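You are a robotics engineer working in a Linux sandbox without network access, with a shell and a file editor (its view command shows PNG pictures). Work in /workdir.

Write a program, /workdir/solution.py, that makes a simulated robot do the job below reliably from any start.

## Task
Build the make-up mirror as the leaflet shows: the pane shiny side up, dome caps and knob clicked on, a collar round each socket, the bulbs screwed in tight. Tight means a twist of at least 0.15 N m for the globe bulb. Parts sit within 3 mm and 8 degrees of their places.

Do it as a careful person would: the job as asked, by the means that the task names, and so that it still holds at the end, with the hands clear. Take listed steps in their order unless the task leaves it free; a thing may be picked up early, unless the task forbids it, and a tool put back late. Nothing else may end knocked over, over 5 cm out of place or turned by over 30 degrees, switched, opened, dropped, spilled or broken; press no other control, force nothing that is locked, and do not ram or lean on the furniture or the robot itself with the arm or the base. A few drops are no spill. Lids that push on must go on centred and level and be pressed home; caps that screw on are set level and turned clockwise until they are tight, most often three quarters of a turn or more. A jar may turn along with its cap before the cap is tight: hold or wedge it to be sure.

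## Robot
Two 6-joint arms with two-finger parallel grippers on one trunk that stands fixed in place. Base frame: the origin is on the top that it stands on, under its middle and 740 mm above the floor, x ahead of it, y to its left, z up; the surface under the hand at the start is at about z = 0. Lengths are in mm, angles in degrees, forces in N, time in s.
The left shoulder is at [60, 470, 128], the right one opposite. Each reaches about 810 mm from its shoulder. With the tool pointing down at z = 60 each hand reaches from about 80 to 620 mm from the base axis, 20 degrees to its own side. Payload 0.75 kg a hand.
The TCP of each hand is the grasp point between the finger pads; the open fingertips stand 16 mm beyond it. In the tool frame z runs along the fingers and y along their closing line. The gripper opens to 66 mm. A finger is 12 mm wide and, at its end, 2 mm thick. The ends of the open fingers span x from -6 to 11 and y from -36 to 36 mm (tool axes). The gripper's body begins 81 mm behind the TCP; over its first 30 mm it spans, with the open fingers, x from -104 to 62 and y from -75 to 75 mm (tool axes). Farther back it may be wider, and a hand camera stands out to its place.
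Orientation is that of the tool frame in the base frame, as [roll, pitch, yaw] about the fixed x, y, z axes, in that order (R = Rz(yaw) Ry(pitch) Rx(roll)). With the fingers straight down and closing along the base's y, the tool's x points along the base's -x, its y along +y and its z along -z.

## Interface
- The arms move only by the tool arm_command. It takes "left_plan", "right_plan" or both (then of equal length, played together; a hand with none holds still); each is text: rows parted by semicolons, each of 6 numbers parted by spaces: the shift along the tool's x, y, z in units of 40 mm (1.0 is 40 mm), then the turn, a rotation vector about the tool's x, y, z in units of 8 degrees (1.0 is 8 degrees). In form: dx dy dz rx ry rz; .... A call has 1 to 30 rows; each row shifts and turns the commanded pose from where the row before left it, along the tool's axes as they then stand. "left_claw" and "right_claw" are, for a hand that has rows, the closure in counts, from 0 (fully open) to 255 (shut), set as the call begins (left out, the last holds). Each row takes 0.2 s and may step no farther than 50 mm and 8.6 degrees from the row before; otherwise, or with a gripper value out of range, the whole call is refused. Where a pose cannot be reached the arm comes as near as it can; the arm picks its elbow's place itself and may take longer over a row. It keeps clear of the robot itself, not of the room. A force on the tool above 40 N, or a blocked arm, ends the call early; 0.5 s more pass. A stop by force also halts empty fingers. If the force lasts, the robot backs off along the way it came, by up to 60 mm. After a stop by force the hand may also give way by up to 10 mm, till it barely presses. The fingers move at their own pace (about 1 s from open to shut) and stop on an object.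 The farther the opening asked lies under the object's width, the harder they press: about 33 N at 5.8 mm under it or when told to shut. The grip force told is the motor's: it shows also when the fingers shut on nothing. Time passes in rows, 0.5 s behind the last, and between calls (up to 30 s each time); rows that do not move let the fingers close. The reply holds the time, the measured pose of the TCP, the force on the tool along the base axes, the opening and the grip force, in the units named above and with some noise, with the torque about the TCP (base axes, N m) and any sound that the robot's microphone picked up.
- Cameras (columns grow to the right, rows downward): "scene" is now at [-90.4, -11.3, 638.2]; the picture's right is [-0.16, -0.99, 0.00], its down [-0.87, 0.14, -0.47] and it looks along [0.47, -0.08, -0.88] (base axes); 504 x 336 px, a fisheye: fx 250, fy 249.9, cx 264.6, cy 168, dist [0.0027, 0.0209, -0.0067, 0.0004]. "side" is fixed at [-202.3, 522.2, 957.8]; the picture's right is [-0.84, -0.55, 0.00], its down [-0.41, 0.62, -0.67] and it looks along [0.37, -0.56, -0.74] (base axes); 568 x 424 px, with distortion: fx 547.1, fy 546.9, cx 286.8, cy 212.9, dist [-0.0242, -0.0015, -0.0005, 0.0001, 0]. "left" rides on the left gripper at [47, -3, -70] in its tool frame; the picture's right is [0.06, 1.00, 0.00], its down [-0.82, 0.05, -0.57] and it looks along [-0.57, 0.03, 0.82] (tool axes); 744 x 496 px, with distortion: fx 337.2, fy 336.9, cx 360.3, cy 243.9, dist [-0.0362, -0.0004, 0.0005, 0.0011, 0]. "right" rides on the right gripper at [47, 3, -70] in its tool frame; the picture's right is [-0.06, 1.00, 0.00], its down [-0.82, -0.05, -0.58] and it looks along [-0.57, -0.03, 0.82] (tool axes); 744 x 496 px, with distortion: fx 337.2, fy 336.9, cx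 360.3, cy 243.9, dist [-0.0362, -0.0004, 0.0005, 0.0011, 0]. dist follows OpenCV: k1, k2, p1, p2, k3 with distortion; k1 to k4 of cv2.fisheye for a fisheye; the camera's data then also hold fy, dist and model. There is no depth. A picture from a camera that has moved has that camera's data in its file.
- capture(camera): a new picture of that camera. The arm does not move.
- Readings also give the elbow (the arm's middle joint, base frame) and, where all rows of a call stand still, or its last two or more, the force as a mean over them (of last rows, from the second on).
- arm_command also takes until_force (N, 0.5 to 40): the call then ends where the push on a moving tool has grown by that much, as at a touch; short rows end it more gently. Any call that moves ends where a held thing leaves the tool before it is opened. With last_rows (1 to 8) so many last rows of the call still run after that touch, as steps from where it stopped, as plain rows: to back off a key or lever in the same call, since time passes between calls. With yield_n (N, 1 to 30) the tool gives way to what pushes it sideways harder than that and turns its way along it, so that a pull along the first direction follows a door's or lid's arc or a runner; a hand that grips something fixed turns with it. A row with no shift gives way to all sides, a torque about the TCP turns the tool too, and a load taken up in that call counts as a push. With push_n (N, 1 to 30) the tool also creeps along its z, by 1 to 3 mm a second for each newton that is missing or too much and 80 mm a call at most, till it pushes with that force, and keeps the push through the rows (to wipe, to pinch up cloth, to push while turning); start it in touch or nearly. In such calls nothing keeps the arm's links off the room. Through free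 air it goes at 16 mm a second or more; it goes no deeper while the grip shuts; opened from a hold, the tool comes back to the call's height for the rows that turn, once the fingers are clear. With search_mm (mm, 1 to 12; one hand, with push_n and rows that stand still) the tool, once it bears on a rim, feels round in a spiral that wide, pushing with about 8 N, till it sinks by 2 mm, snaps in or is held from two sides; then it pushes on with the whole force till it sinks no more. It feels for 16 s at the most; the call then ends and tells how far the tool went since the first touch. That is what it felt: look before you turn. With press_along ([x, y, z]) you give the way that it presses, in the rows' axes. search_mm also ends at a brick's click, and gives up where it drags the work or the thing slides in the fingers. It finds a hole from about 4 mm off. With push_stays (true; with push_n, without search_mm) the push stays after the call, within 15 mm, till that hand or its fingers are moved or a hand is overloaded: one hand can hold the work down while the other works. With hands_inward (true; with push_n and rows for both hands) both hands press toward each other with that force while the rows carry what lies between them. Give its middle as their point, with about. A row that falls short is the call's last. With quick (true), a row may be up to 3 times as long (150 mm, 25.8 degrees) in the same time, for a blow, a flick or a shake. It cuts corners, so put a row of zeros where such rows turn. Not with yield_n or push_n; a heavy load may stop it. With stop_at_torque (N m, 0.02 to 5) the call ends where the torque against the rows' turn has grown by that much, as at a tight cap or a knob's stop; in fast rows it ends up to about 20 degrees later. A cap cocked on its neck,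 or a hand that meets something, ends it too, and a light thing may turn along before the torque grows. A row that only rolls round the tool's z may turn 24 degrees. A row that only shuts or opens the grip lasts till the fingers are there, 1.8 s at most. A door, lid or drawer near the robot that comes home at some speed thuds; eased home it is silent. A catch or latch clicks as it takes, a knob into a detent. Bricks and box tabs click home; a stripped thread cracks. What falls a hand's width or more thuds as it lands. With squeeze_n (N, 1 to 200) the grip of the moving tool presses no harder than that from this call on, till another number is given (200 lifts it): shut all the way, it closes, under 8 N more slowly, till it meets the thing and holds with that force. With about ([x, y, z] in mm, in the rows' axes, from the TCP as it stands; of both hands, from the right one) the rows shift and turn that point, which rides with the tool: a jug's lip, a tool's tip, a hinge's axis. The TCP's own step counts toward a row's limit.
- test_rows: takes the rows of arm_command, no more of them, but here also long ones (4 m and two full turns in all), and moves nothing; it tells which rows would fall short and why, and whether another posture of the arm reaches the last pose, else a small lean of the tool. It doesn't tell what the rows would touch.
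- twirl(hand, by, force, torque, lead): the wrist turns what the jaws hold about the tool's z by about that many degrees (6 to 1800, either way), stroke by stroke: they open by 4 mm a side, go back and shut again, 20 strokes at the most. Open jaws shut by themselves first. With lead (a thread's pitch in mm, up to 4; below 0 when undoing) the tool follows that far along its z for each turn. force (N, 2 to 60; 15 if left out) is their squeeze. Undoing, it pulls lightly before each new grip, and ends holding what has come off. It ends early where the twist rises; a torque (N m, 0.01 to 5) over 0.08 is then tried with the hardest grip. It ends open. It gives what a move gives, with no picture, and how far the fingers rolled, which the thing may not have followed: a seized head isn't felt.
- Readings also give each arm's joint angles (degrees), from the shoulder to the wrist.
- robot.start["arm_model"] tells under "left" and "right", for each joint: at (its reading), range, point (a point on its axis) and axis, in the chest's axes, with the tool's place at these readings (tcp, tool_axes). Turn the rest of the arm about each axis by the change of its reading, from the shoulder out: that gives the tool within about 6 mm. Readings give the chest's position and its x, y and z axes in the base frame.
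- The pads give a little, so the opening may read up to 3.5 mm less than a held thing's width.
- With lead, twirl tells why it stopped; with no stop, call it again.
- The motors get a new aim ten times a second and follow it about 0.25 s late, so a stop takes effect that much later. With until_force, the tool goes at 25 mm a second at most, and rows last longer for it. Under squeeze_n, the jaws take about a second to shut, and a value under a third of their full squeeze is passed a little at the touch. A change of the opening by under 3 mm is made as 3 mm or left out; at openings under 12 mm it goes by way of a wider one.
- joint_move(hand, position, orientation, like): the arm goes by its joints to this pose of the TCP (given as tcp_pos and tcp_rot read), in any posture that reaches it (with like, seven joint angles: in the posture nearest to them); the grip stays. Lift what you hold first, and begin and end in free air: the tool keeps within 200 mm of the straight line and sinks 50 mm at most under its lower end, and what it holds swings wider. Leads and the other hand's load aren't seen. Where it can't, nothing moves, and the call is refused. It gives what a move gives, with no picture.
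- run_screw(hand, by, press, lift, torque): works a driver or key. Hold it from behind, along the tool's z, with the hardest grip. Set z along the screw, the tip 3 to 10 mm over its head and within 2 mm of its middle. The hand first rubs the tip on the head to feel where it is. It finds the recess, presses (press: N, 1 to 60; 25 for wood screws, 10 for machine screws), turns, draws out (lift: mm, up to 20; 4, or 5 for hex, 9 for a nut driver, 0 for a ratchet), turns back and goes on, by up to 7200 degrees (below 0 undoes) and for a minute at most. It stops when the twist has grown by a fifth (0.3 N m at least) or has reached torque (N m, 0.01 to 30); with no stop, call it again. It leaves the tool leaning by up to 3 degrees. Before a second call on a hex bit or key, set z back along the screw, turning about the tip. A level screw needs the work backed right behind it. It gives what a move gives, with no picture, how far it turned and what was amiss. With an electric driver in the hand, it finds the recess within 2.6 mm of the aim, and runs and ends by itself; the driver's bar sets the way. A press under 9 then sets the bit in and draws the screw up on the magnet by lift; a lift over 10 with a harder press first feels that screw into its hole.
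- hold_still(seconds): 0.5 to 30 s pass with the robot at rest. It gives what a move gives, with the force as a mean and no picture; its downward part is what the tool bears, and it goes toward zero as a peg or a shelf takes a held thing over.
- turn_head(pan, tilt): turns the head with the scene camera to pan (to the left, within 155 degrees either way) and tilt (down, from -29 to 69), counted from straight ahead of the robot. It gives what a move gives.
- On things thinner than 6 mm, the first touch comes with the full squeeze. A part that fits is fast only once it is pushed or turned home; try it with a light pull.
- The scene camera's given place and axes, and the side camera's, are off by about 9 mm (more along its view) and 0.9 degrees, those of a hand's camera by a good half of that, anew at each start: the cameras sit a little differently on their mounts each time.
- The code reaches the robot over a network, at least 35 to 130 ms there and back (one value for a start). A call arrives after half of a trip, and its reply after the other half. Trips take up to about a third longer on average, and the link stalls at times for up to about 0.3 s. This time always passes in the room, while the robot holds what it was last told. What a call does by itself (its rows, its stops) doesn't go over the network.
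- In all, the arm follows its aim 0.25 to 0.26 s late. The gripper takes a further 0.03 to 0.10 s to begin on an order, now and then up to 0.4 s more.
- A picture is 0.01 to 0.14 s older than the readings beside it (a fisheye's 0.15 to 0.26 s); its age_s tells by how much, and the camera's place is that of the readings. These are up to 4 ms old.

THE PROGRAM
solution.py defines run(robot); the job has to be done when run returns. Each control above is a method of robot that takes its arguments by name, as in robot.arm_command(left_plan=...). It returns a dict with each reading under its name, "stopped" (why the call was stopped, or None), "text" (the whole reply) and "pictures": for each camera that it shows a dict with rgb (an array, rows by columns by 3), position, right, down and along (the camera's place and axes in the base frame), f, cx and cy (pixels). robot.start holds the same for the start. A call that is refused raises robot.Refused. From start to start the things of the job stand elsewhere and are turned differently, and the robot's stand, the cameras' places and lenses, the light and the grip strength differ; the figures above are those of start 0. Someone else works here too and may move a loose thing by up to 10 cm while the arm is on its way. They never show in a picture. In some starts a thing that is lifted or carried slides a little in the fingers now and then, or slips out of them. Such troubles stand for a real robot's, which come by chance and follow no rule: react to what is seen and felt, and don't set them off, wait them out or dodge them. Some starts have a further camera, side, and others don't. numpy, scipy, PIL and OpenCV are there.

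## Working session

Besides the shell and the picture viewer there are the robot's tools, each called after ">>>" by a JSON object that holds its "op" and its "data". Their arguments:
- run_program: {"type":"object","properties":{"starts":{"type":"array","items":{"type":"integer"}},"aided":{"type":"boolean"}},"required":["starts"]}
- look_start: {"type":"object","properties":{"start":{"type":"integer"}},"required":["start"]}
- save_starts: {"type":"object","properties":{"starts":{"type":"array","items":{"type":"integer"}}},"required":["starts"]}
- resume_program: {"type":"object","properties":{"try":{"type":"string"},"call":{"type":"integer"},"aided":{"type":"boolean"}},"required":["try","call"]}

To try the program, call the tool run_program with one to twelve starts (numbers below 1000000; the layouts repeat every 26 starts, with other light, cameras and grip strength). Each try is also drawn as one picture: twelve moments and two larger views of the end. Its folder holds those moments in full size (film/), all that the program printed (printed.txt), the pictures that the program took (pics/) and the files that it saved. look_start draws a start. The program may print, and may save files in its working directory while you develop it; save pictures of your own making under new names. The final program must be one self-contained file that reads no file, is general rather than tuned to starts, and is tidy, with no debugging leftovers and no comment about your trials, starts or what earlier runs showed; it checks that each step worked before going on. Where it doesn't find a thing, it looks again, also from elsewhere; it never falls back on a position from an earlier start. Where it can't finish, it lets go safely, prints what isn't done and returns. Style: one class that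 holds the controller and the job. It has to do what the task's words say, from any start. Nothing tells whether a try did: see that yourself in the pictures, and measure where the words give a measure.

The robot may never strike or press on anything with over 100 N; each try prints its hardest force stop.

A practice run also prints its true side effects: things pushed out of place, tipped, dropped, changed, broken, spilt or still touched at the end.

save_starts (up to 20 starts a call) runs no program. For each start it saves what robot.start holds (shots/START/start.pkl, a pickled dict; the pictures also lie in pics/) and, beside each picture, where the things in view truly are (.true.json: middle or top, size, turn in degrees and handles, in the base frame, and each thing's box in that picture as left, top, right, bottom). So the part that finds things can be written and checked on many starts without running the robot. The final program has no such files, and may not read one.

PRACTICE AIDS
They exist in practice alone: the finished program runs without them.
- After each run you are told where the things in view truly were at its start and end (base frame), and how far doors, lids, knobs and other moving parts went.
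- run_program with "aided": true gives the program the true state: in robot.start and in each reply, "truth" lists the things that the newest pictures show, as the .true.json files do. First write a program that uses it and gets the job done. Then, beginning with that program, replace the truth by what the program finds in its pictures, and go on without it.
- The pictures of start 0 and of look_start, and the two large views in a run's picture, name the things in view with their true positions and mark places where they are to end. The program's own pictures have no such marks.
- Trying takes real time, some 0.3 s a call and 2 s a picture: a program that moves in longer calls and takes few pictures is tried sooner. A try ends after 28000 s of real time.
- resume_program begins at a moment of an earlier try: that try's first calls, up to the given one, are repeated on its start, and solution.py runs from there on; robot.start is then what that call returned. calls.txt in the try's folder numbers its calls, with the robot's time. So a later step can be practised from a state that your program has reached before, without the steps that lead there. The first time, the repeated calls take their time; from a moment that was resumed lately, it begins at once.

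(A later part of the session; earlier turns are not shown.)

```bash
cd /workdir; cat src/e_parts.py
```

```text
    # ---- Choosing grasps ----

    @staticmethod
    def opening(kind):
        return min(2 * kind.radius + 20, OPEN_WIDTH)

    def best(self, arm, tools, blocks, width, back=(0, 0, 0), up=0, near=None):
        """Costs of tool poses that are reached from a pose `back` along the tool and `up`."""
        q, before = self.joints(arm, tools), self.joints(arm, lifted(tools @ shift(*back), up))
        q[np.isnan(before).any(1) | (abs(q - before).max(1) > 50)] = np.nan
        cost = self.crowding(arm, q, blocks, width)
        before[~np.isfinite(cost)] = np.nan
        cost += self.crowding(arm, before, blocks, width) / 2
        strain = np.maximum(8 - np.minimum(q - arm.range[0], arm.range[1] - q), 0) * (1, 1, 1, 1, 2, 1)
        strain = strain.sum(1) / 4 + np.maximum(45 - q[:, 2], 0) / 10 + abs(q[:, 3]) / 60
        strain = strain + self.unrest * self.dice.random(len(q))
        return np.nan_to_num(cost + strain, nan=np.inf, posinf=np.inf) + self.effort(arm.q if near is None else near, q) / 4

    def grasp_poses(self, part):
        """Tool poses that hold a part between the fingertips, and the tilt of each."""
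        kind, upright = part.kind, part.pose[2, 2]
        headings = bearing(part.pose[:3, 2]) + np.arange(0, 360, 10)
        if kind is BULB:
            return tool_poses(part.pose[:3, 3], (3.8, 0, 7), headings, np.arange(-45, 55, 9))
        if abs(upright) < 0.85:
            return tool_poses(carry(part.pose, (0, 0, 9.5)), (3.8, 0, 11.7), headings[::18], np.arange(-48, 50, 8))
        foot = carry(part.pose, (0, 0, kind.height * (upright < 0)))
        tools, tilts = tool_poses(foot, (3.8, 0, 11.7), headings, np.arange(-48, 50, 8))
        tools[:, 2, 3] += 4 * np.cos(np.radians(tilts)) + 5 * abs(np.sin(np.radians(tilts))) + (4.5 if kind is KNOB else 3)
        return tools, tilts

    def grasps(self, arm, part, to_fit):
        """The best grasp at each tilt, as records of cost, tool pose and the part's pose in the tool."""
        tools, tilts = self.grasp_poses(part)
        blocks, extra = self.obstacles(skip=part), abs(tilts) / (12 if part.kind is COLLAR else 25)
        if part.kind is BULB:
            blocks += part_blocks(BULB, part.pose)[1:]
            base = -(inv(tools) @ part.pose)[:, :3, 2]
            slant = np.degrees(np.arctan2(base[:, 0], base[:, 2]))
            fits = (slant > 26) & (slant < 60) & (abs(base[:, 1]) < 0.35)
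            extra = np.where(abs(base[:, 1]) < 0.35, extra, np.inf)
            if to_fit or lean_of(part.pose) < 30:
                extra = np.where(fits, abs(slant - 38) / 8 + 8 * abs(base[:, 1]), np.inf)
        cost = np.full(len(tools), np.inf)
        tried = np.isfinite(extra)
        if tried.any():
            cost[tried] = extra[tried] + self.best(arm, tools[tried], blocks, self.opening(part.kind), (0, 0, -HOVER))
            cost[np.isnan(self.joints(arm, lifted(tools, 25))).any(1)] = np.inf
        picks = [np.where(tilts == tilt, cost, np.inf).argmin() for tilt in set(tilts[np.isfinite(cost)])]
        return sorted((Record(arm=arm, part=part, cost=cost[i], tool=tools[i], grip=inv(tools[i]) @ part.pose) for i in picks),
                      key=lambda grasp: grasp.cost)

    def open_seats(self, kind):
        return [seat for seat in range(len(kind.seats))
                if not any(part.kind is kind and part.seat == seat for part in self.fitted)]

    def insertion(self, arm, kind, grip, near=None):
        """The best open seat and the tool pose with the part in it; None if the arm reaches none with this grip."""
        if grip[2, 2] > -0.45:
            return None
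        blocks, places = self.obstacles(), []
        for seat in self.open_seats(kind):
            tools = placements(grip, self.on_frame(kind.seats[seat], kind.seated + THREAD_LENGTH * (kind is BULB)), 0)
            cost = self.best(arm, tools, blocks, 2 * kind.radius + 10, up=kind.entry - kind.seated + 20, near=near)
            places.append(Record(cost=cost.min(), tool=tools[cost.argmin()], seat=seat))
        return cheapest(places)

    def direct_plan(self, arm, part, limit=np.inf):
        """The best grasp from which the same arm can fit the part; None if there is none under the limit."""
        best = None
        for grasp in self.grasps(arm, part, True)[:8]:
            if grasp.cost < limit:
                place = self.insertion(arm, part.kind, grasp.grip, self.joints(arm, grasp.tool))
                if place and grasp.cost + place.cost < limit:
                    limit = grasp.cost + place.cost
                    best = Record(cost=limit, grasp=grasp, lay=None)
        return best

    def resting_places(self, part, lean):
        """Free places on the table from which an arm could fit the part, were it laid there leaning so."""
        kind, blocks = part.kind, self.obstacles(skip=part)
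        height = kind.radius if lean else 0
        spots = np.array([(x, y, 8) for x in range(90, 600, 20) for y in range(-420, 421, 20)], float)
        room = distance_to(blocks, spots) - kind.radius
        places = []
        for arm in self.arms:
            seats = np.array([self.on_frame(kind.seats[seat]) for seat in self.open_seats(kind)])
            if norm((seats - arm.base[:3, 3])[:, :2], axis=1).min() > 700:
                continue
            reach = np.array([norm(spots[:, :2] - each.base[:2, 3], axis=1) for each in self.arms])
            awkward = np.maximum(reach - 480, 0).sum(0) / 80 + np.maximum(300 - reach, 0).sum(0) / 40 + 30 / np.maximum(room, 1)
            awkward[room < 16] = np.inf
            for _ in range(7):
                if np.isfinite(awkward.min()):
                    spot = spots[awkward.argmin()]
                    awkward[norm(spots - spot, axis=1) < 55] = np.inf
                    outward = bearing(spot - arm.base[:3, 3])
                    for turn in (180, 135, 225, 90, 270) if lean else (0,):
                        M = pose(spin(2, outward + turn) @ spin(1, lean), (spot[0], spot[1], height))
                        if kind is not BULB or distance_to(blocks, carry(M, [(0, 0, -32), (0, 0, -55)])).min() > 24:
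                            places.append(Record(arm=arm, kind=kind, pose=M))
        return places

    def laying(self, arm, part, grip, places, near=None):
        """The best tool pose in which to lay a held part down at one of these places, with what fitting costs from there."""
        blocks, lays = self.obstacles(skip=part), []
        for place in places:
            lean = lean_of(place.pose)
            tools = placements(grip, place.pose[:3, 3], lean)
            if lean:
                turn = bearing(place.pose[:3, 2]) - bearing(tools[0, :3, :3] @ grip[:3, 2])
                tools = placements(grip, place.pose[:3, 3], lean, [turn])
            cost = self.best(arm, tools, blocks, 2 * part.kind.radius + 10, up=40, near=near)
            lays.append(Record(cost=cost.min(), tool=tools[cost.argmin()], place=place))
        lays = sorted((lay for lay in lays if np.isfinite(lay.cost)), key=lambda lay: lay.cost)
        known, self.loose = self.loose, [other for other in self.loose if other is not part]
        for lay in lays:
            if not hasattr(lay.place, "onward"):
                plan = self.direct_plan(lay.place.arm, lay.place)
                lay.place.onward = plan.cost if plan else np.inf
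            lay.cost += lay.place.onward
        self.loose = known
        return cheapest(lays)

    def relay_places(self, part):
        """Bulbs are laid down lying and other parts upright, or on their side if they are upside down."""
        return self.resting_places(part, LYING_LEAN if part.kind is BULB else 90 * (part.pose[2, 2] < -0.5))

    def relay_plan(self, parts):
        """The best way to move a part to where an arm can take it and fit it."""
        plans, places = [], {}
        for part in parts:
            for arm in self.arms:
                for grasp in self.grasps(arm, part, False)[:12 if abs(part.pose[2, 2]) < 0.85 or part.pose[2, 2] < 0 else 6]:
                    if grasp.cost + RELAY_COST < min((plan.cost for plan in plans), default=np.inf):
                        key = part.pose[2, 2] < -0.5
                        places[key] = places.get(key) or self.relay_places(part)
                        lay = self.laying(arm, part, grasp.grip, places[key], self.joints(arm, grasp.tool))
                        if lay:
                            plans.append(Record(cost=grasp.cost + lay.cost + RELAY_COST, grasp=grasp, lay=lay))
        return cheapest(plans)

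    def plan(self, kind):
        """Which part of a kind to take next and how, and where to lay it down if it has to change hands or grips."""
        parts, best = [part for part in self.loose if part.kind is kind], None
        for part, arm in itertools.product(parts, self.arms):
            best = self.direct_plan(arm, part, best.cost if best else np.inf) or best
        if best is None or best.cost > RELAY_COST + 6:
            best = cheapest([plan for plan in (best, self.relay_plan(parts)) if plan])
        if best is None:
            raise RuntimeError("no way is found to take a %s and fit it" % kind.name)
        return best

    # ---- Handling the small parts ----

    def forget(self, part):
        self.loose = [other for other in self.loose if other is not part]

    def track(self, view, kind, starts, spread, pivot=None):
        """The best fit of a part from several starts, trying no more once one fits well."""
        best = Record(count=-1)
        for start in starts:
            seen = self.fit_part(view, kind, start, spread, pivot)
            best = seen if seen.count > best.count else best
            if best.share > 0.8:
                break
        return best

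    def find_again(self, view, part):
        """The record of a loose part, renewed from a close view."""
        kind, part.doubt = part.kind, np.inf
        self.observe(view)
        for new in self.loose:
            if new.kind is kind and new.doubt < 500 and norm((new.pose - part.pose)[:3, 3]) < 25:
                return new
        if any(other is part for other in self.loose):
            seen = self.fit_bulb(view, part.pose[:3, 3]) if kind is BULB else self.fit_part(view, kind, part.pose, (4, 4, 2, 5, 5, 0))
            if seen.share > 0.6 and seen.whole > 0.4:
                part.pose, part.doubt = seen.pose, 500
                return part
        self.forget(part)
        raise RuntimeError("the %s is no longer where it was" % kind.name)

    def pick(self, grasp):
        """Look at the part from close by, take it and lift it; false if it lies otherwise than the plan had it."""
        arm, tool, kind = grasp.arm, grasp.tool, grasp.part.kind
        width, planned = self.opening(kind), grasp.part.pose
        self.park(self.other(arm))
        self.travel(arm, self.joints(arm, tool @ shift(0, 0, -HOVER)), width)
        part = self.find_again(self.look(arm), grasp.part)
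        tool = pose(at=(part.pose - planned)[:3, 3]) @ tool
        free = np.isfinite(self.crowding(arm, self.joints(arm, tool[None]), self.obstacles(skip=part), width)[0])
        if not free or part.pose[:3, 2] @ planned[:3, 2] < np.cos(np.radians(9)):
            return False
        point = carry(inv(tool), part.pose[:3, 3])
        self.settle(arm, tool @ shift(0, 0, -20), point, 2.5, 4)
        self.settle(arm, tool, point, 1.3)
        grip = inv(self.tool(arm)) @ part.pose
        self.set_fingers(arm, 0, squeeze_n=FULL_SQUEEZE)
        self.forget(part)
        if not self.holds(arm, kind):
            closed_to = arm.width
            self.set_fingers(arm, width)
            raise RuntimeError("the fingers closed to %.0f mm, not on the %s" % (closed_to, kind.name))
        grip[1, 3] -= carry(grip, (0, 0, 0 if kind is BULB else 8))[1]
        arm.held = Record(kind=kind, grip=grip)
        self.rise(arm, 55)
        return True

    @staticmethod
    def holds(arm, kind):
        return abs(arm.width - (2 * kind.radius if kind else PANE_THICKNESS) + 1.5) < (4.5 if kind else 2.5)

    def measure_grip(self, arm, view):
        """Find how the held part lies in the fingers now; gives the pieces of its body."""
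        kind = arm.held.kind
        if not self.holds(arm, kind):
            raise RuntimeError("the %s has slipped out" % kind.name)
        start = view.tool @ arm.held.grip
        pivot = pose(view.tool[:3, :3], carry(start, (0, 0, 0 if kind is BULB else 8)))
        slides = [(0, 0, 0), (0, 0, 4), (4, 0, 0), (-4, 0, 0), (0, 12, 0), (0, -12, 0), (0, 0, -4), (0, 25, 0), (0, -25, 0)]
        starts = [pivot @ pose(spin(1, turn), (x, 0, z)) @ inv(pivot) @ start for x, turn, z in slides]
        seen = self.track(view, kind, starts, (3, 0.7, 3, 6, 10, 6) if kind is BULB else (2, 0.5, 2, 1, 4, 0), pivot)
        if seen.share < 0.5:
            raise RuntimeError("the %s is not seen well in the fingers" % kind.name)
        arm.held.grip = inv(view.tool) @ seen.pose
        return self.bodies(view, kind, seen.pose)

    @staticmethod
    def bodies(view, kind, M):
        return [carry(M, piece) for piece in part_pieces(view, M, kind)]

    def measure_frame(self, view, bodies=()):
        """The frame's pose as this view has it. The pose that is kept follows it over the table."""
        bodies = list(bodies) + [block_points(obstacle) for obstacle in self.pane_blocks()]
        bodies += [body for part in self.fitted if part.kind is BULB for body in self.bodies(view, BULB, self.seat_pose(part))]
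        view, bare = self.hiding(view, bodies), not self.pane_fitted
        seen = fit(view, lambda v, M: frame_traces(v, M, bare), self.frame, (3, 3, 0.7, 0.15, 0.15, 0.6), (12, 7, 4, 2, 2))
        if seen.count < 20 or seen.share < 0.5:
            raise RuntimeError("the frame is not where it was")
        self.place_frame(seen.pose)
        return seen.pose

    def place_frame(self, M):
        self.frame = flat(M)
        if self.pane_fitted:
            self.pane = self.frame @ shift(*PANE_SEAT, STANDOFF_TOP)

    def aim(self, arm, place):
        """Measure both the frame and the grip over a seat, and give the tool pose with the part at the seat's entry."""
        kind, view = arm.held.kind, self.look(arm)
        frame = self.measure_frame(view, self.measure_grip(arm, view))
        R = turn_onto(place.tool[:3, :3] @ arm.held.grip[:3, 2], frame[:3, 2]) @ place.tool[:3, :3]
        return pose(R, carry(frame, np.r_[kind.seats[place.seat], kind.entry]) - R @ arm.held.grip[:3, 3])

    def let_go(self, arm):
        """Open the fingers, rise, and look back."""
        self.set_fingers(arm, 2 * arm.held.kind.radius + 12)
        arm.held = None
        self.rise(arm, HOVER)
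        return self.look(arm)

    def insert(self, arm, place):
        """Bring the held part into its seat; caps and the knob are pressed until they click."""
        kind = arm.held.kind
        hover = lifted(place.tool, kind.entry + 20 - (place.tool @ arm.held.grip)[2, 3])
        self.travel(arm, self.joints(arm, hover))
        entry = self.aim(arm, place)
        if norm(untwist(inv(lifted(entry, 20)) @ self.tool(arm)) * (1, 1, 1, 2, 2, 2)) > 8:
            self.glide(arm, lifted(entry, 15))
            entry = self.aim(arm, place)
        point, self.snapped = arm.held.grip[:3, 3], False
        self.settle(arm, lifted(entry, 1.8), point, 0.5, 1)
        self.glide(arm, lifted(entry, -2), pace=0.05)
        self.press(arm, 3, 10 if kind is COLLAR else 5)
        if self.load_pose(arm)[2, 3] > carry(entry, point)[2] - 2.5:
            self.press(arm, 4, 5, search_mm=4)
        if self.load_pose(arm)[2, 3] > carry(entry, point)[2] - 2.5 and not self.snapped:
            raise RuntimeError("the %s does not enter its seat" % kind.name)
        if kind is CAP or kind is KNOB:
            for force in 18, 28:
                if not self.snapped:
                    self.press(arm, force, 10)
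            self.press(arm, 1, 8)
        self.inspect(self.let_go(arm), kind, place.seat)

    def inspect(self, view, kind, seat):
        """Record a part as fitted if it is seen, or was heard, to be in its seat."""
        part = Record(kind=kind, seat=seat, height=kind.seated)
        frame = self.measure_frame(view, self.bodies(view, kind, self.seat_pose(part)))
        seated = frame @ shift(*kind.seats[seat], kind.seated)
        leeway = THREAD_LENGTH * (kind is BULB)
        seen = self.track(view, kind, [lifted(seated, leeway + up) for up in (0, 5, 11)], (1, 1, 3, 4, 4, 0))
        off = (seen.pose - seated)[:3, 3]
        in_seat = seen.share > 0.5 and norm(off[:2]) < 2.5 + leeway / 2 and off[2] < leeway + 2.5 and lean_of(seen.pose) < 7
        if self.snapped if kind is CAP or kind is KNOB else in_seat:
            part.height += leeway
            self.fitted.append(part)
            return
        if seen.share > 0.6:
            self.loose.append(Record(kind=kind, pose=seen.pose, doubt=500))
        raise RuntimeError("the %s is not home in its seat" % kind.name)

    def lay_down(self, arm, lay):
        """Set the held part down on the table, once the place is seen to be free."""
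        kind, target = arm.held.kind, lay.place.pose
        self.travel(arm, self.joints(arm, lifted(lay.tool, 40)))
        view = self.look(arm)
        self.observe(self.hiding(view, self.measure_grip(arm, view), 6))
        if distance_to(self.obstacles(), target[None, :3, 3])[0] < kind.radius + 6:
            raise RuntimeError("the place for the %s is taken" % kind.name)
        point = arm.held.grip[:3, 3]
        R = turn_onto(lay.tool[:3, :3] @ arm.held.grip[:3, 2], target[:3, 2]) @ lay.tool[:3, :3]
        tool = pose(R, target[:3, 3] - R @ point)
        self.settle(arm, lifted(tool, 4), point, 3, 1.5)
        self.press(arm, 1.5, 4)
        part = Record(kind=kind, pose=pose(target[:3, :3], np.r_[self.load_pose(arm)[:2, 3], target[2, 3]]), doubt=500)
        self.loose.append(part)
        self.find_again(self.let_go(arm), part)
```

```bash
cd /workdir; cat src/f_bulbs.py src/g_pane.py src/z_job.py
```

```text
    # ---- Screwing the bulbs in ----

    def upright(self, arm, point):
        """Joint angles with the fingers round a globe at this point, leaning as little as the reach allows."""
        tools, leans = tool_poses(point, (0, 0, 4), [bearing(point - arm.base[:3, 3])], np.arange(0, 25.))
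        q = self.joints(arm, tools)
        first = np.isfinite(q).all(1).argmax()
        return q[first], leans[first]

    def screwing_stance(self, part):
        """The arm that can turn a bulb best, and the least and most roll of its wrist that are free there."""
        rolls, stances = np.arange(-160, 161, 10), []
        for arm in self.arms:
            q, lean = self.upright(arm, self.seat_pose(part)[:3, 3])
            q = np.c_[np.tile(q[:5], (len(rolls), 1)), rolls]
            free = np.isfinite(self.crowding(arm, q, self.obstacles(skip=part), 58))
            run = max(np.split(rolls, np.nonzero(~free)[0]), key=len)
            run = run[np.isin(run, rolls[free])]
            if len(run) > 5:
                cost = lean + 100 / len(run) + max(45 - q[0, 2], 0) / 10 + self.effort(arm.q, q).min() / 4
                stances.append(Record(cost=cost, arm=arm, least=run[0], most=run[-1]))
        if not stances:
            raise RuntimeError("no hand has room to turn the bulb")
        return cheapest(stances)

    def measure_globe(self, arm, part):
        """Where the globe of a bulb in a socket is; its height is recorded."""
        view = self.look(arm)
        frame = self.measure_frame(view)
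        start = frame @ shift(*SOCKETS[part.seat], part.height)
        seen = max((fit(view, globe_traces, lifted(start, up), (2, 2, 4, 0, 0, 0), (10, 6, 3, 2, 2)) for up in (0, -4, -8)),
                   key=lambda result: result.count)
        if seen.share < 0.5 or norm((seen.pose - start)[:2, 3]) > 8:
            self.fitted = [other for other in self.fitted if other is not part]
            raise RuntimeError("the bulb no longer stands in its socket")
        part.height = carry(inv(frame), seen.pose[:3, 3])[2]
        return seen.pose[:3, 3]

    def roll(self, arm, to, step, lead=0, **options):
        turn = to - arm.q[5]
        count = int(abs(turn) / step) + 1
        return self.command(arm, np.tile((0, 0, lead * turn / 360 / 40 / count, 0, 0, turn / 8 / count), (count, 1)), **options)

    def tighten(self, arm):
        """Turn on in small steps; true once the bulb resists with the twist that makes it tight."""
        for _ in range(15):
            if arm.q[5] > arm.range[1, 5] - 3:
                break
            reply = self.command(arm, np.array([(0, 0, 0, 0, 0, 1.5 / 8)] + [np.zeros(6)] * 2))
            if -self.tool(arm)[:3, 2] @ reply[arm.name + "_ft_torque"] > TIGHT:
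                return True
        return False

    def screw_in(self, part):
        """Take a bulb that stands in its socket from above, and turn it stroke by stroke until it is tight."""
        stance = self.screwing_stance(part)
        arm, point = stance.arm, np.array([0, 0, 4])

        def around(globe):
            return np.r_[self.upright(arm, globe)[0][:5], stance.least]

        self.park(self.other(arm))
        self.travel(arm, around(self.seat_pose(part)[:3, 3] + (0, 0, HOVER)), OPEN_WIDTH)
        globe = self.measure_globe(arm, part)
        self.settle(arm, self.tool(arm, around(globe + (0, 0, 12))), point, 2.5, 4)
        globe = self.measure_globe(arm, part)
        self.settle(arm, self.tool(arm, around(globe)), point, 0.6, 1.5)
        tight, squeeze = False, 12
        for _ in range(int(1500 / (stance.most - stance.least)) + 2):
            self.set_fingers(arm, 0, squeeze_n=squeeze)
            self.set_fingers(arm, 0)
            if not self.holds(arm, BULB):
                break
            if self.roll(arm, stance.most, 12, THREAD_PITCH, stop_at_torque=0.15)["stopped"]:
                tight, squeeze = self.tighten(arm), squeeze + 8
            self.set_fingers(arm, 56)
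            if tight:
                break
            self.roll(arm, stance.least, 23)
        self.rise(arm, 30, OPEN_WIDTH)
        self.measure_globe(arm, part)
        self.rise(arm, 25)
        if not tight or part.height > BULB.seated + 2.5:
            raise RuntimeError("the bulb is not yet screwed home")
        part.tight = True

    # ---- The pane ----

    def find_pane(self, arm):
        """Look at the pane from above and fit its outline."""
        view = self.look_at(arm, self.pane[:3, 3], 340)
        self.observe(view)
        around = self.hiding(view, map(block_points, self.frame_blocks()[:1]), 1)
        rough = search_from_above(around, 1 - 2 * view.masks["green"], self.pane[2, 3] + PANE_THICKNESS, PANE_HALF,
                                  bearing(self.pane[:3, 0]) + np.arange(-45, 45, 5))[0]
        starts = [M @ pose(spin(2, turn)) for M in (self.pane, lifted(rough, self.pane[2, 3])) for turn in (0, 90)]
        seen = max((fit(view, pane_traces, start, (20, 20, 1, 0, 0, 5), (24, 16, 10, 6, 4, 2, 2)) for start in starts),
                   key=lambda result: result.count)
        if seen.share < 0.6 or seen.whole < 0.4:
            raise RuntimeError("the pane is not where it was")
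        self.pane = self.rest = seen.pose

    def taking_poses(self, hold):
        """Before the pane, with a finger under its edge, and with the fingers about to close on the tilted pane."""
        edge = self.pane @ hold.edge
        before, under = (pane_hold(edge @ shift(x, 0, -5), hold.slew, hold.flip, 24, OPEN_WIDTH) for x in (-45, 0))
        return np.array([before, under, pane_hold(hinged(edge, hold.half + 42, 16), hold.slew, hold.flip)])

    def over_pins(self, hold, height):
        """The pane's pose, tilted, with its far holes this high over the standoffs."""
        seat = self.frame @ pose(spin(2, hold.turn), np.r_[PANE_SEAT, STANDOFF_TOP + height])
        return hinged(seat @ hold.edge, hold.span, hold.tilt) @ inv(hold.edge)

    def leaving_poses(self, hold):
        """Openings and tool poses that let the pane's near edge slide down the lower finger."""
        edge = self.frame @ pose(spin(2, hold.turn), np.r_[PANE_SEAT, STANDOFF_TOP]) @ hold.edge
        height = min(hold.span * np.sin(np.radians(hold.tilt)), 29)
        return [(width, pane_hold(edge @ shift(x, 0, z), hold.slew, hold.flip, tilt, width, depth))
                for width, x, z, tilt, depth in ((22, 2, height, 30, 28), (42, 1, 16, 42, 24), (42, -26, 16, 42, 24))]

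    def carrying_way(self, arm, start, end):
        """Joint angles that take the pane up, across and down, and keep its tilt; None if there is no such way."""
        top = max(start[2, 3], end[2, 3]) + 35
        corners = [start, lifted(start, top - start[2, 3]), lifted(end, top - end[2, 3]), end]
        way = np.vstack([self.line(arm, a, b) for a, b in zip(corners, corners[1:])])
        return way if abs(np.diff(way, axis=0)).max() < 20 else None

    def pane_plan(self):
        """The best place and way to hold the pane by an edge, to lift it off its rest and to lower it on the pins."""
        blocks, holds = self.obstacles(skip="pane"), []
        for arm, side, along, slew, flip in itertools.product(self.arms, range(4), (0, -20, 20, -38, 38), range(-45, 46, 15), (-1, 1)):
            half = PANE_HALF[side % 2]
            hold = Record(arm=arm, edge=pose(spin(2, 90 * side)) @ shift(-half, along, 0), half=half, span=2 * half - 19,
                          slew=slew, flip=flip)
            hold.grip = inv(pane_hold(hold.edge, slew, flip))
            off_balance = abs(hold.grip[0, 3] - 4)
            taking = self.taking_poses(hold)
            if off_balance > 45 or np.isnan(self.joints(arm, taking)).any():
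                continue
            cost = self.best(arm, taking, blocks, OPEN_WIDTH, up=30).mean() + off_balance / 12 + abs(slew) / 30
            for turn, tilt in itertools.product((0, 180), (10, 13, 16)) if np.isfinite(cost) else []:
                way = Record(**vars(hold), turn=turn, tilt=tilt)
                tool = self.over_pins(way, 7) @ inv(way.grip)
                way.cost = cost + tilt / 3 + self.best(arm, tool[None], blocks, PANE_THICKNESS, up=30)[0]
                for width, tool in self.leaving_poses(way) if np.isfinite(way.cost) else []:
                    way.cost += self.best(arm, tool[None], blocks, width, up=15)[0] / 3
                holds.append(way)
        for hold in sorted((hold for hold in holds if np.isfinite(hold.cost)), key=lambda hold: hold.cost):
            way = self.carrying_way(hold.arm, self.taking_poses(hold)[-1], self.over_pins(hold, 30) @ inv(hold.grip))
            load = Record(kind=None, grip=hold.grip)
            if way is not None and self.gaps(hold.arm, way[4:], blocks, PANE_THICKNESS, load).min() > 3:
                return hold
        raise RuntimeError("no way is found to take the pane to the frame")

    def take_pane(self, hold):
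        arm = hold.arm
        self.park(self.other(arm))
        self.travel(arm, self.joints(arm, lifted(self.taking_poses(hold)[0], 30)), OPEN_WIDTH)
        seen = fit(self.look(arm), pane_traces, self.pane, (3, 3, 2, 0.2, 0.2, 0.7), (14, 8, 4, 2, 2))
        if seen.share < 0.5:
            raise RuntimeError("the pane is not where it was")
        self.pane = flat(seen.pose, seen.pose[2, 3])
        before, under, closing = self.taking_poses(hold)
        self.settle(arm, before, (0, 0, 0), 3, 1.5)
        self.glide(arm, under, pace=0.25)
        self.settle(arm, closing, (0, 0, 0), 2)
        self.set_fingers(arm, 0, squeeze_n=FULL_SQUEEZE)
        if not self.holds(arm, None):
            self.set_fingers(arm, OPEN_WIDTH)
            self.glide(arm, under)
            self.glide(arm, before)
            raise RuntimeError("the fingers did not close on the pane")
        arm.held, self.pane = Record(kind=None, grip=hold.grip, hold=hold), None

    def measure_pane(self, arm, view):
        """Find the held pane against the frame in the other hand's view; gives its pose."""
        if not self.holds(arm, None):
            raise RuntimeError("the pane has slipped out")
        tool, start = self.tool(arm), self.load_pose(arm)
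        hand = [ring(radius, at, 8) @ spin(0, turn) + at - at @ spin(0, turn) for *point, radius in gripper_balls(arm.width)
                for at in [carry(tool, point)] for turn in (0, 90)]
        view = self.hiding(view, [np.vstack(pair) for pair in zip(hand[::2], hand[1::2])], 8)
        seen = fit(view, pane_traces, start, (8, 8, 8, 3, 3, 3), (20, 14, 8, 5, 3, 2, 2))
        if seen.share < 0.55 or seen.whole < 0.3:
            raise RuntimeError("the pane is not seen well in the fingers")
        outline = carry(seen.pose, np.c_[np.sign(HOLES) * PANE_HALF, np.zeros(4)])
        frame = self.measure_frame(view, [outline])
        arm.held.grip = inv(tool) @ self.frame @ inv(frame) @ seen.pose
        return self.load_pose(arm)

    def set_pane(self, arm):
        """Thread the far holes on their pins while the other hand's camera watches, then let the near edge down."""
        hold, watcher = arm.held.hold, self.other(arm)
        way = self.carrying_way(arm, self.tool(arm), self.over_pins(hold, 30) @ inv(arm.held.grip))
        if way is None:
            raise RuntimeError("the pane cannot be carried to the frame")
        self.drive(arm, way, pace=0.4)
        far = HOLES[carry(inv(hold.edge), np.c_[HOLES, np.zeros(4)])[:, 0] > hold.half]
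        far = np.c_[far, np.zeros(2)]
        pins = PIN_TOP - STANDOFF_TOP
        self.pane = self.load_pose(arm)
        try:
            view = self.look_at(watcher, carry(self.over_pins(hold, pins), far.mean(0) * 0.5), 300)
        finally:
            self.pane = None
        for height in pins + 10, pins + 3, pins + 3, pins + 3, pins + 3:
            off = carry(self.measure_pane(arm, view), far) - carry(self.over_pins(hold, pins + 3), far)
            if norm(off[:, :2], axis=1).max() < 0.9 and abs(off[:, 2]).max() < 2:
                break
            self.settle(arm, self.over_pins(hold, height) @ inv(arm.held.grip), carry(arm.held.grip, far.mean(0)), 0.5, 1)
            view = self.look(watcher)
        self.glide(arm, self.over_pins(hold, pins - 8) @ inv(arm.held.grip), pace=0.05)
        holes = carry(self.measure_pane(arm, self.look(watcher)), far)
        if holes[:, 2].max() > PIN_TOP - 2.5:
            raise RuntimeError("the pane's holes have missed the pins")
        arm.held = None
        for width, tool in self.leaving_poses(hold):
            self.set_fingers(arm, width)
            self.glide(arm, tool, pace=0.2)
        self.pane = self.frame @ shift(*PANE_SEAT, STANDOFF_TOP)
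        self.rise(arm, 40)
        self.park(watcher)

    def inspect_pane(self, arm):
        """Look at the pane on the frame; gives its pose against its seat."""
        view = self.look_at(arm, self.on_frame(PANE_SEAT, STANDOFF_TOP), 300, (60, 70, 50, 80, 40))
        frame = self.measure_frame(view)
        seat = frame @ shift(*PANE_SEAT, STANDOFF_TOP)
        seen = max((fit(view, pane_traces, lifted(seat, up), (4, 4, 6, 3, 3, 2), (14, 8, 5, 3, 2, 2)) for up in (0, 7, 14)),
                   key=lambda result: result.count)
        if seen.share < 0.55:
            raise RuntimeError("the pane is not seen on the frame")
        return inv(seat) @ seen.pose

    def fit_pane(self):
        arm = next((arm for arm in self.arms if arm.held), None)
        if arm is None:
            self.find_pane(self.nearest_arm(self.pane[:3, 3]))
            hold = self.pane_plan()
            arm = hold.arm
            self.take_pane(hold)
        self.set_pane(arm)
        off = self.inspect_pane(arm)
        if norm(carry(off, np.c_[HOLES, np.zeros(4)]) - np.c_[HOLES, np.zeros(4)], axis=1).max() > 4:
            raise RuntimeError("the pane is not down on its standoffs")
        self.pane_fitted = True

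    # ---- The job ----

    def nearest_arm(self, point):
        return min(self.arms, key=lambda arm: norm((point - arm.base[:3, 3])[:2]))

    def prepare(self):
        for arm in self.arms:
            self.park(arm)
        self.find_large_things()
        for arm in self.arms:
            self.calibrate(arm)
            self.survey(arm)
            self.park(arm)

    def search(self, near):
        """Look for missing parts: around a place first, then over the whole table, then from other sides."""
        first = self.nearest_arm(near)
        if self.missing():
            self.park(self.other(first))
            self.observe(self.look_at(first, near * (1, 1, 0), 330))
        for again, arm in itertools.product((False, True), (first, self.other(first))):
            if self.missing():
                self.park(self.other(arm))
                self.survey(arm, again)

    def unfinished(self, kind):
        """How many seats of a kind are not done."""
        slack = [part for part in self.fitted if part.kind is kind is BULB and not getattr(part, "tight", False)]
        return len(self.open_seats(kind)) + len(slack)

    def fit_next(self, kind):
        """Take one step toward fitting all parts of a kind."""
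        for part in self.fitted:
            if part.kind is BULB and not getattr(part, "tight", False):
                return self.screw_in(part)
        arm, lay = next((arm for arm in self.arms if arm.held), None), None
        if arm is None:
            if any(kind is lacking for lacking in self.missing()):
                self.search(self.frame[:3, 3])
            plan = self.plan(kind)
            arm, lay = plan.grasp.arm, plan.lay
            if not self.pick(plan.grasp):
                return
        place = None if lay else self.insertion(arm, kind, arm.held.grip)
        if place:
            return self.insert(arm, place)
        part = Record(kind=kind, pose=self.load_pose(arm))
        lay = lay or self.laying(arm, part, arm.held.grip, self.relay_places(part))
        if lay is None:
            raise RuntimeError("no place is found to lay the %s down" % kind.name)
        self.lay_down(arm, lay)

    def recover(self):
        """After a trouble: get clear, see what is still held, and look for what is missing."""
        busy = min(self.arms, key=lambda arm: self.tool(arm)[2, 3])
        place = self.tool(busy)[:3, 3]
        for arm in self.arms:
            if arm.held and not self.holds(arm, arm.held.kind):
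                arm.held, place = None, self.tool(arm)[:3, 3]
        if place[2] < 200:
            self.rise(busy, 40)
        if not any(arm.held for arm in self.arms):
            self.search(place)

    def persist(self, step, done, tries):
        """Repeat a step until it is done; false if that fails too often."""
        troubled = False
        for _ in range(tries):
            if done():
                break
            try:
                if troubled:
                    self.recover()
            except (RuntimeError, self.robot.Refused) as trouble:
                print(trouble)
            try:
                step()
                troubled, self.unrest = False, self.unrest / 2
            except (RuntimeError, self.robot.Refused) as trouble:
                print(trouble)
                troubled, self.unrest = True, self.unrest + 0.7
        return done()

    def build(self):
        self.prepare()
        self.persist(self.fit_pane, lambda: self.pane_fitted, 4)
        for kind in KINDS:
            self.persist(lambda: self.fit_next(kind), lambda: not self.unfinished(kind), 4 * len(kind.seats) + 6)
        for arm in self.arms:
            self.park(arm)


def run(robot):
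    MirrorBuilder(robot).build()
```

```bash
cd /workdir; cat dev/tail.py exp/full.py exp/pane.py dev/h.py dev/p1.py dev/replay.py tmp/truth.py
```

```text
import pickle, time as _time, traceback, os
np.set_printoptions(precision=2, suppress=True, linewidth=200)
cv2.setNumThreads(1)
class Rec:
    def __init__(s, robot):
        s.r = robot; s.start = robot.start; s.Refused = robot.Refused; s.n = 0; s.time = robot.start['time']; s.pics = 0
        s.f = open('log.pkl', 'wb'); s.dump(('start', {}, robot.start))
    def dump(s, e):
        n, k, r = e; r = dict(r)
        if r.get('pictures'): r['pictures'] = {c: dict(p, rgb=cv2.imencode('.png', p['rgb'], [cv2.IMWRITE_PNG_COMPRESSION, 1])[1] if n == 'start' else None) for c, p in r['pictures'].items()}
        pickle.dump((n, k, r), s.f); s.f.flush()
    def __getattr__(s, n):
        f = getattr(s.r, n)
        def g(**k):
            try: r = f(**k)
            except s.Refused as e:
                s.dump((n, k, dict(refused=str(e)))); raise
            s.n += 1; s.time = r.get('time', s.time); s.pics += n == 'capture'; s.last = r; s.dump((n, k, r)); return r
        return g
def state(b):
    d = {k: v for k, v in vars(b).items() if k != 'robot'}
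    return d
def checkpoint(b, name, log=None):
    class P(pickle.Pickler):
        def persistent_id(s, o):
            for i, k in enumerate(KINDS):
                if o is k: return i
    P(open(name + '.ck', 'wb')).dump(state(b)); log('checkpoint', name) if log else say(b, 'checkpoint', name)
def restore(b, path):
    class U(pickle.Unpickler):
        def persistent_load(s, i): return KINDS[i]
    vars(b).update(U(open(path, 'rb')).load())
def say(b, *a):
    print('[%d c%d p%d]' % (b.robot.time, b.robot.n, b.robot.pics), *a, flush=True)
def parts(b):
    return ' '.join('%s(%.0f,%.0f,%.0f%s)' % (p.kind.name[:4], *p.pose[:3, 3], '|%.0f' % lean_of(p.pose) if lean_of(p.pose) > 1 else '') for p in sorted(b.loose, key=lambda p: p.kind.name))
def brief(b, arm, r):
    import re
    t = [l for l in r['text'].split('\n') if not re.match(r'(left|right)[_ ](tcp|force|ft|grip|grasp|joint|elbow|mean)|chest|head|time', l)]
    return 'F %s w %.1f %s' % (np.array(r.get(arm.name + '_mean force', r[arm.name + '_force'])), arm.width, ' '.join(t)[:260])
def where(b, arm, seat):
    return carry(b.tool(arm), arm.held.grip[:3, 3]) - b.on_frame(arm.held.kind.seats[seat])
def resumed(robot, path):
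    b = object.__new__(MirrorBuilder); restore(b, '/workdir/runs/' + path + '.ck'); b.robot = Rec(robot)
    b.left, b.right = b.arms
    b.read(robot.start if 'left_tcp_pos' in robot.start else robot.hold_still(seconds=0.5)); return b
def traced(b):
    """Write a trace of the steps into trace.txt; print only troubles."""
    global print
    import builtins
    T = open('trace.txt', 'w'); B = MirrorBuilder
    def log(*a): builtins.print('[%d c%d]' % (b.robot.time, b.robot.n), *a, file=T, flush=True)
    def print(*a, **k): log('!!', *a); builtins.print('[c%d]' % b.robot.n, *a, flush=True)
    def wrap(name, text):
        f = getattr(B, name)
        def g(s, *a, **k):
            r = f(s, *a, **k)
            try: log(name, text(r, *a, **k))
            except Exception as e: log(name, 'log error', repr(e))
            return r
        setattr(B, name, g)
    def rel(arm):
        p = b.load_pose(arm)[:3, 3]
        if arm.held.kind is None: return p
        d = [p - b.on_frame(x) for x in arm.held.kind.seats]; return min(d, key=norm)
    tl = lambda T_: 180 - lean_of(T_)
    wrap('plan', lambda r, kind: '%s %s at %s lean %.0f tilt %.0f cost %.1f %s' % (kind.name, r.grasp.arm.name, r.grasp.part.pose[:3, 3].round(), lean_of(r.grasp.part.pose), tl(r.grasp.tool), r.cost, 'relay %s' % r.lay.place.pose[:3, 3] if r.lay else ''))
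    wrap('pick', lambda r, g: '%s w %.1f' % (r, g.arm.width))
    wrap('measure_grip', lambda r, arm, v: '%s %s' % (arm.held.grip[:3, 3], arm.held.grip[:3, 2]))
    wrap('measure_frame', lambda r, *a: '%s %.2f' % (r[:3, 3], bearing(r[:3, 0])))
    wrap('track', lambda r, v, kind, *a: 'n %d share %.2f z %.1f lean %.1f' % (r.count, r.share, r.pose[2, 3], lean_of(r.pose)))
    wrap('settle', lambda r, arm, goal, point, *a: carry(b.tool(arm), point) - carry(goal, point))
    wrap('press', lambda r, arm, f, n, **k: '%s %s %s %s' % (f, k or '', rel(arm) if arm.held else b.tool(arm)[:3, 3], brief(b, arm, r)))
    wrap('measure_globe', lambda r, arm, part: '%s h %.1f' % (r - b.on_frame(SOCKETS[part.seat]), part.height))
    wrap('roll', lambda r, arm, *a, **k: '%.0f %s tz %.2f' % (arm.q[5], r['stopped'] and r['stopped'][:50], r[arm.name + '_ft_torque'][2]))
    wrap('tighten', lambda r, arm: '%s %.1f %s' % (r, arm.q[5], b.robot.last[arm.name + '_ft_torque']))
    wrap('screwing_stance', lambda r, part: '%s seat %d cost %.1f %d..%d' % (r.arm.name, part.seat, r.cost, r.least, r.most))
    wrap('inspect', lambda r, v, kind, seat: 'DONE %s %d' % (kind.name, seat))
    wrap('find_pane', lambda r, arm: '%s %.1f' % (b.pane[:3, 3], bearing(b.pane[:3, 0])))
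    wrap('pane_plan', lambda h: 'side %.0f t %.0f slew %d flip %d turn %d tilt %d c %.1f' % (bearing(h.edge[:3, 0]), inv(h.edge)[1, 3], h.slew, h.flip, h.turn, h.tilt, h.cost))
    wrap('take_pane', lambda r, h: 'w %.1f' % h.arm.width)
    wrap('measure_pane', lambda r, arm, v: 'grip change %s far holes %s F %s' % (untwist(inv(arm.held.hold.grip) @ arm.held.grip), np.array([h_ - s_ for h_ in carry(r, np.c_[HOLES, np.zeros(4)]) for s_ in [min((b.on_frame(x) for x in STUDS), key=lambda s_: norm(s_ - h_))] if h_[2] < r[2, 3]]).ravel(), b.robot.last.get(arm.name + '_force')))
    wrap('inspect_pane', lambda r, arm: untwist(r))
    wrap('search', lambda r, *a: parts(b)); wrap('prepare', lambda r: parts(b))
    f = B.persist; count = [0]
    def persist(s, *a, **k):
        checkpoint(b, 'step%d' % count[0], log); count[0] += 1
        return f(s, *a, **k)
    B.persist = persist
    return log
def run(robot):
    b = MirrorBuilder(Rec(robot)); traced(b)
    try: b.build()
    except Exception: traceback.print_exc()
def run(robot):
    b = MirrorBuilder(Rec(robot)); log = traced(b)
    try:
        b.prepare(); b.persist(b.fit_pane, lambda: b.pane_fitted, 1)
    except Exception: traceback.print_exc()
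"""harness: b,views = play(run, until=call)  -- replays a run with its own (or the current) code"""
import sys,types,io,contextlib,re; sys.path.insert(0,'/workdir/dev')
from replay import *
from numpy.linalg import inv,norm
def play(run,stop=None,current=False,quiet=True,hook=None):
    src=open(f'/workdir/runs/{run}/solution.py').read()
    if current: src=open('/workdir/mirror.py').read()+'\n'+(src[src.index('import pickle, time as _time'):] if 'import pickle, time as _time' in src else '')
    m=types.ModuleType('m'); exec(compile(src,'sol','exec'),vars(m)); R=Replay(run,stop); m.Rec=lambda r:r; m.checkpoint=lambda *a:None; import os; os.chdir('/workdir/tmp')
    box=m.Record(views=[],b=None,m=m,R=R)
    look=m.MirrorBuilder.look
    def look2(s,arm,*a,**k):
        v=look(s,arm,*a,**k); box.b=s; v.n=R.n; v.file=R.file; v.arm=arm; v.grip=arm.held and arm.held.grip.copy(); v.frame=s.frame; box.views=box.views[-3:]+[v]; return v
    m.MirrorBuilder.look=look2
    if hook: hook(m,box)
    with contextlib.redirect_stdout(io.StringIO() if quiet else sys.stdout),contextlib.redirect_stderr(io.StringIO() if quiet else sys.stderr):
        try: m.run(R)
        except End as e: box.end=str(e)
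    return box
def show(m,v,items,zoom=2,reach=2,around=None,size=300):
    im=cv2.resize(np.clip(v.image[...,::-1]-6,0,255).astype(np.uint8),None,fx=zoom,fy=zoom,interpolation=cv2.INTER_CUBIC)
    for tr,M in items:
      for points,ahead,away,colour in tr(v,M):
        if not len(points): continue
        at=m.project(v,points,M); normal=m.unit(m.project(v,ahead,M)-at)@[[0,-1],[1,0]]; normal*=np.sign((normal*(m.project(v,away,M)-at)).sum(1))[:,None]
        f,c=m.find_edges(v,at,normal,colour,reach); d=((f-at)*normal).sum(1); free=m.in_view(v,at)
        for a,dd,cc,fr in zip(at,d,c,free):
            if fr: cv2.circle(im,tuple(int(x*zoom+(zoom-1)/2+.5) for x in a),2 if zoom>1 else 1,(255,0,0) if not cc else (0,255,0) if abs(dd)<.9 else (0,0,255),-1)
    if around is not None:
        c=(m.project(v,np.asarray(around,float))*zoom).astype(int); im=im[max(c[1]-size,0):c[1]+size,max(c[0]-size,0):c[0]+size]
    return im
import sys,pickle,time; sys.path[:0]=['/workdir/tmp','/workdir']; from truth import truth
from mirror import *
cv2.setNumThreads(1)
np.set_printoptions(precision=1,suppress=True,linewidth=200)
def world(s):
    d=pickle.load(open(f'/workdir/shots/{s}/start.pkl','rb'))
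    class R:
        start=d
        def turn_head(s,**k): return d
        def capture(s,camera): return d
    b=MirrorBuilder(R()); b.find_large_things()
    for a in b.arms: a.q=a.home.copy()
    for t in truth(s):
        c=np.array(t['centre']); n=t['name']
        if n=='mirror frame': b.frame=pose(spin(2,t['yaw']),c*(1,1,0))
        elif n=='mirror pane': b.pane=b.rest=pose(spin(2,t['yaw']),(c[0],c[1],30))
        elif n=='globe bulb':
            if c[2]>40: M=shift(c[0],c[1],66)
            else: R_=spin(2,t['yaw']+180); M=pose(R_@spin(1,74),c*(1,1,0)+R_[:,0]*17+(0,0,22.5))
            b.loose.append(Record(kind=BULB,pose=M,doubt=500))
        else:
            k={'socket collar':COLLAR,'dome cap':CAP,'dimmer knob':KNOB}.get(n)
            if k: b.loose.append(Record(kind=k,pose=shift(c[0],c[1],0),doubt=500))
    return b
tilt=lambda T:180-lean_of(T)
if __name__=='__main__':
  mode=sys.argv[1]
  for s in map(int,sys.argv[2:]):
    b=world(s); t=time.time(); out='%d n%d fr(%.0f,%.0f|%.0f)'%(s,len(b.loose),*b.frame[:2,3],bearing(b.frame[:3,0]))
    if 'p' in mode:
      try:
        h=b.pane_plan(); out+=' pane(%.0f,%.0f|%.0f) %s side%.0f t%.0f slew%d flip%d turn%d tilt%d c%.1f %.0fs'%(*b.pane[:2,3],bearing(b.pane[:3,0]),h.arm.name[0],bearing(h.edge[:3,0]),(inv(h.edge))[1,3],h.slew,h.flip,h.turn,h.tilt,h.cost,time.time()-t)
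      except RuntimeError as e: out+=' PANE FAIL pane(%.0f,%.0f|%.0f)'%(*b.pane[:2,3],bearing(b.pane[:3,0]))
    b.pane_fitted=True; b.place_frame(b.frame)
    for kind in KINDS if 'k' in mode else []:
        out+=' |'
        for i in range(14):
            if not b.open_seats(kind) or not any(p.kind is kind for p in b.loose): break
            try: p=b.plan(kind)
            except RuntimeError: out+=' FAIL%s seats%s'%([tuple(map(int,x.pose[:2,3])) for x in b.loose if x.kind is kind],b.open_seats(kind)); break
            g=p.grasp; b.forget(g.part); a=g.arm; a.q=b.joints(a,g.tool)
            if p.lay: b.loose.append(Record(kind=kind,pose=p.lay.place.pose,doubt=500)); out+=' %s>(%.0f,%.0f)'%(a.name[0],*p.lay.place.pose[:2,3])
            else:
                pl=b.insertion(a,kind,g.grip); r=Record(kind=kind,seat=pl.seat,height=kind.seated); out+=' %s%.0f:%.0f'%(a.name[0],tilt(pl.tool),p.cost); b.fitted.append(r)
                if kind is BULB:
                    try: r.height=99; st=b.screwing_stance(r); out+='/%s%d%s'%(st.arm.name[0],b.upright(st.arm,b.seat_pose(r)[:3,3])[1],'' if st.most-st.least==320 else '[%d]'%(st.most-st.least)); r.height=91
                    except RuntimeError: out+='/NOSCREW'
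            for a in b.arms: a.q=a.home.copy()
    print(out,'%.0fs'%(time.time()-t),flush=True)
import sys,pickle,glob,cv2,numpy as np; sys.path[:0]=['/workdir/tmp','/workdir']
from mont import mont
np.set_printoptions(precision=2,suppress=True,linewidth=200)
def load(run):
    f=open(f'/workdir/runs/{run}/log.pkl','rb'); L=[]
    while True:
        try: L.append(pickle.load(f))
        except EOFError: break
    pics=sorted(p for p in glob.glob(f'/workdir/runs/{run}/pics/*.png'))
    n=sum(e[0]=='capture' for e in L); pics=pics[len(pics)-n:]; i=0
    for name,k,r in L:
        if name=='capture': r['file']=pics[i]; i+=1
        if name=='start':
            for p in r.get('pictures',{}).values(): p['rgb']=cv2.imdecode(p['rgb'],1)
    return L
class End(BaseException): pass
class Replay:
    class Refused(Exception): pass
    def __init__(s,run,stop=None): s.L=load(run); s.start=s.L[0][2]; s.n=0; s.time=0; s.pics=0; s.stop=stop
    def __getattr__(s,name):
        def g(**k):
            s.n+=1
            if s.n>=len(s.L) or s.n==s.stop: raise End('end')
            n,kk,r=s.L[s.n]
            if name=='arm_command' and n=='capture': s.n-=1; return s.cmd
            while name=='capture' and n=='arm_command' and s.n+1<len(s.L): s.n+=1; s.cmd=r; n,kk,r=s.L[s.n]
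            if n=='arm_command': s.cmd=r
            if n!=name: raise End(f'diverged at {s.n}: {name} vs {n}')
            if 'refused' in r: raise s.Refused(r['refused'])
            s.time=r.get('time',s.time); s.last=r
            if n=='capture':
                s.pics+=1; s.file=r['file']; c=kk['camera']; return dict(r,pictures={c:dict(r['pictures'][c],rgb=cv2.imread(r['file'])[...,::-1].copy())})
            return r
        return g
def draw(m,view,items,zoom=1,hidden=True):
    im=np.clip(view.image[...,::-1]-6,0,255).astype(np.uint8).copy()
    if hidden: cv2.drawContours(im,cv2.findContours(view.hidden,cv2.RETR_LIST,cv2.CHAIN_APPROX_NONE)[0],-1,(255,0,255),1)
    im=cv2.resize(im,None,fx=zoom,fy=zoom,interpolation=cv2.INTER_CUBIC)
    for traces,M,col in items:
        for t in traces(view,M):
            if len(t[0]):
                for u in m.project(view,t[0],M):
                    if abs(u).max()<2000: cv2.circle(im,tuple(int(round((a*zoom+(zoom-1)/2)*8)) for a in u),8,col,-1,shift=3)
    return im
import json,glob,pickle
def truth(s):
    out={}
    for f in glob.glob(f'/workdir/shots/{s}/pics/*.true.json'):
        for t in json.load(open(f))['things']:
            out[(t['name'],tuple(t['centre']))]=t
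    return list(out.values())
if __name__=='__main__':
  for s in range(26):
    T=truth(s); d=pickle.load(open(f'/workdir/shots/{s}/start.pkl','rb'))
    print('==',s,list(d['pictures']),'L',d['left_tcp_pos'],'R',d['right_tcp_pos'],d['head pan, tilt'], d['arm_model']['left']['point'][0], d['arm_model']['right']['point'][0])
    for n in sorted(set(t['name'] for t in T)):
        print('  ',n[:12],' '.join('(%d,%d,%d|%d,%d)'%(*t['centre'],t['yaw'],t['tilt']) if n in('globe bulb','mirror frame','mirror pane') or t['tilt'] else '(%d,%d)'%tuple(t['centre'][:2]) for t in T if t['name']==n), set(tuple(t['size']) for t in T if t['name']==n) if s<3 else '')
```

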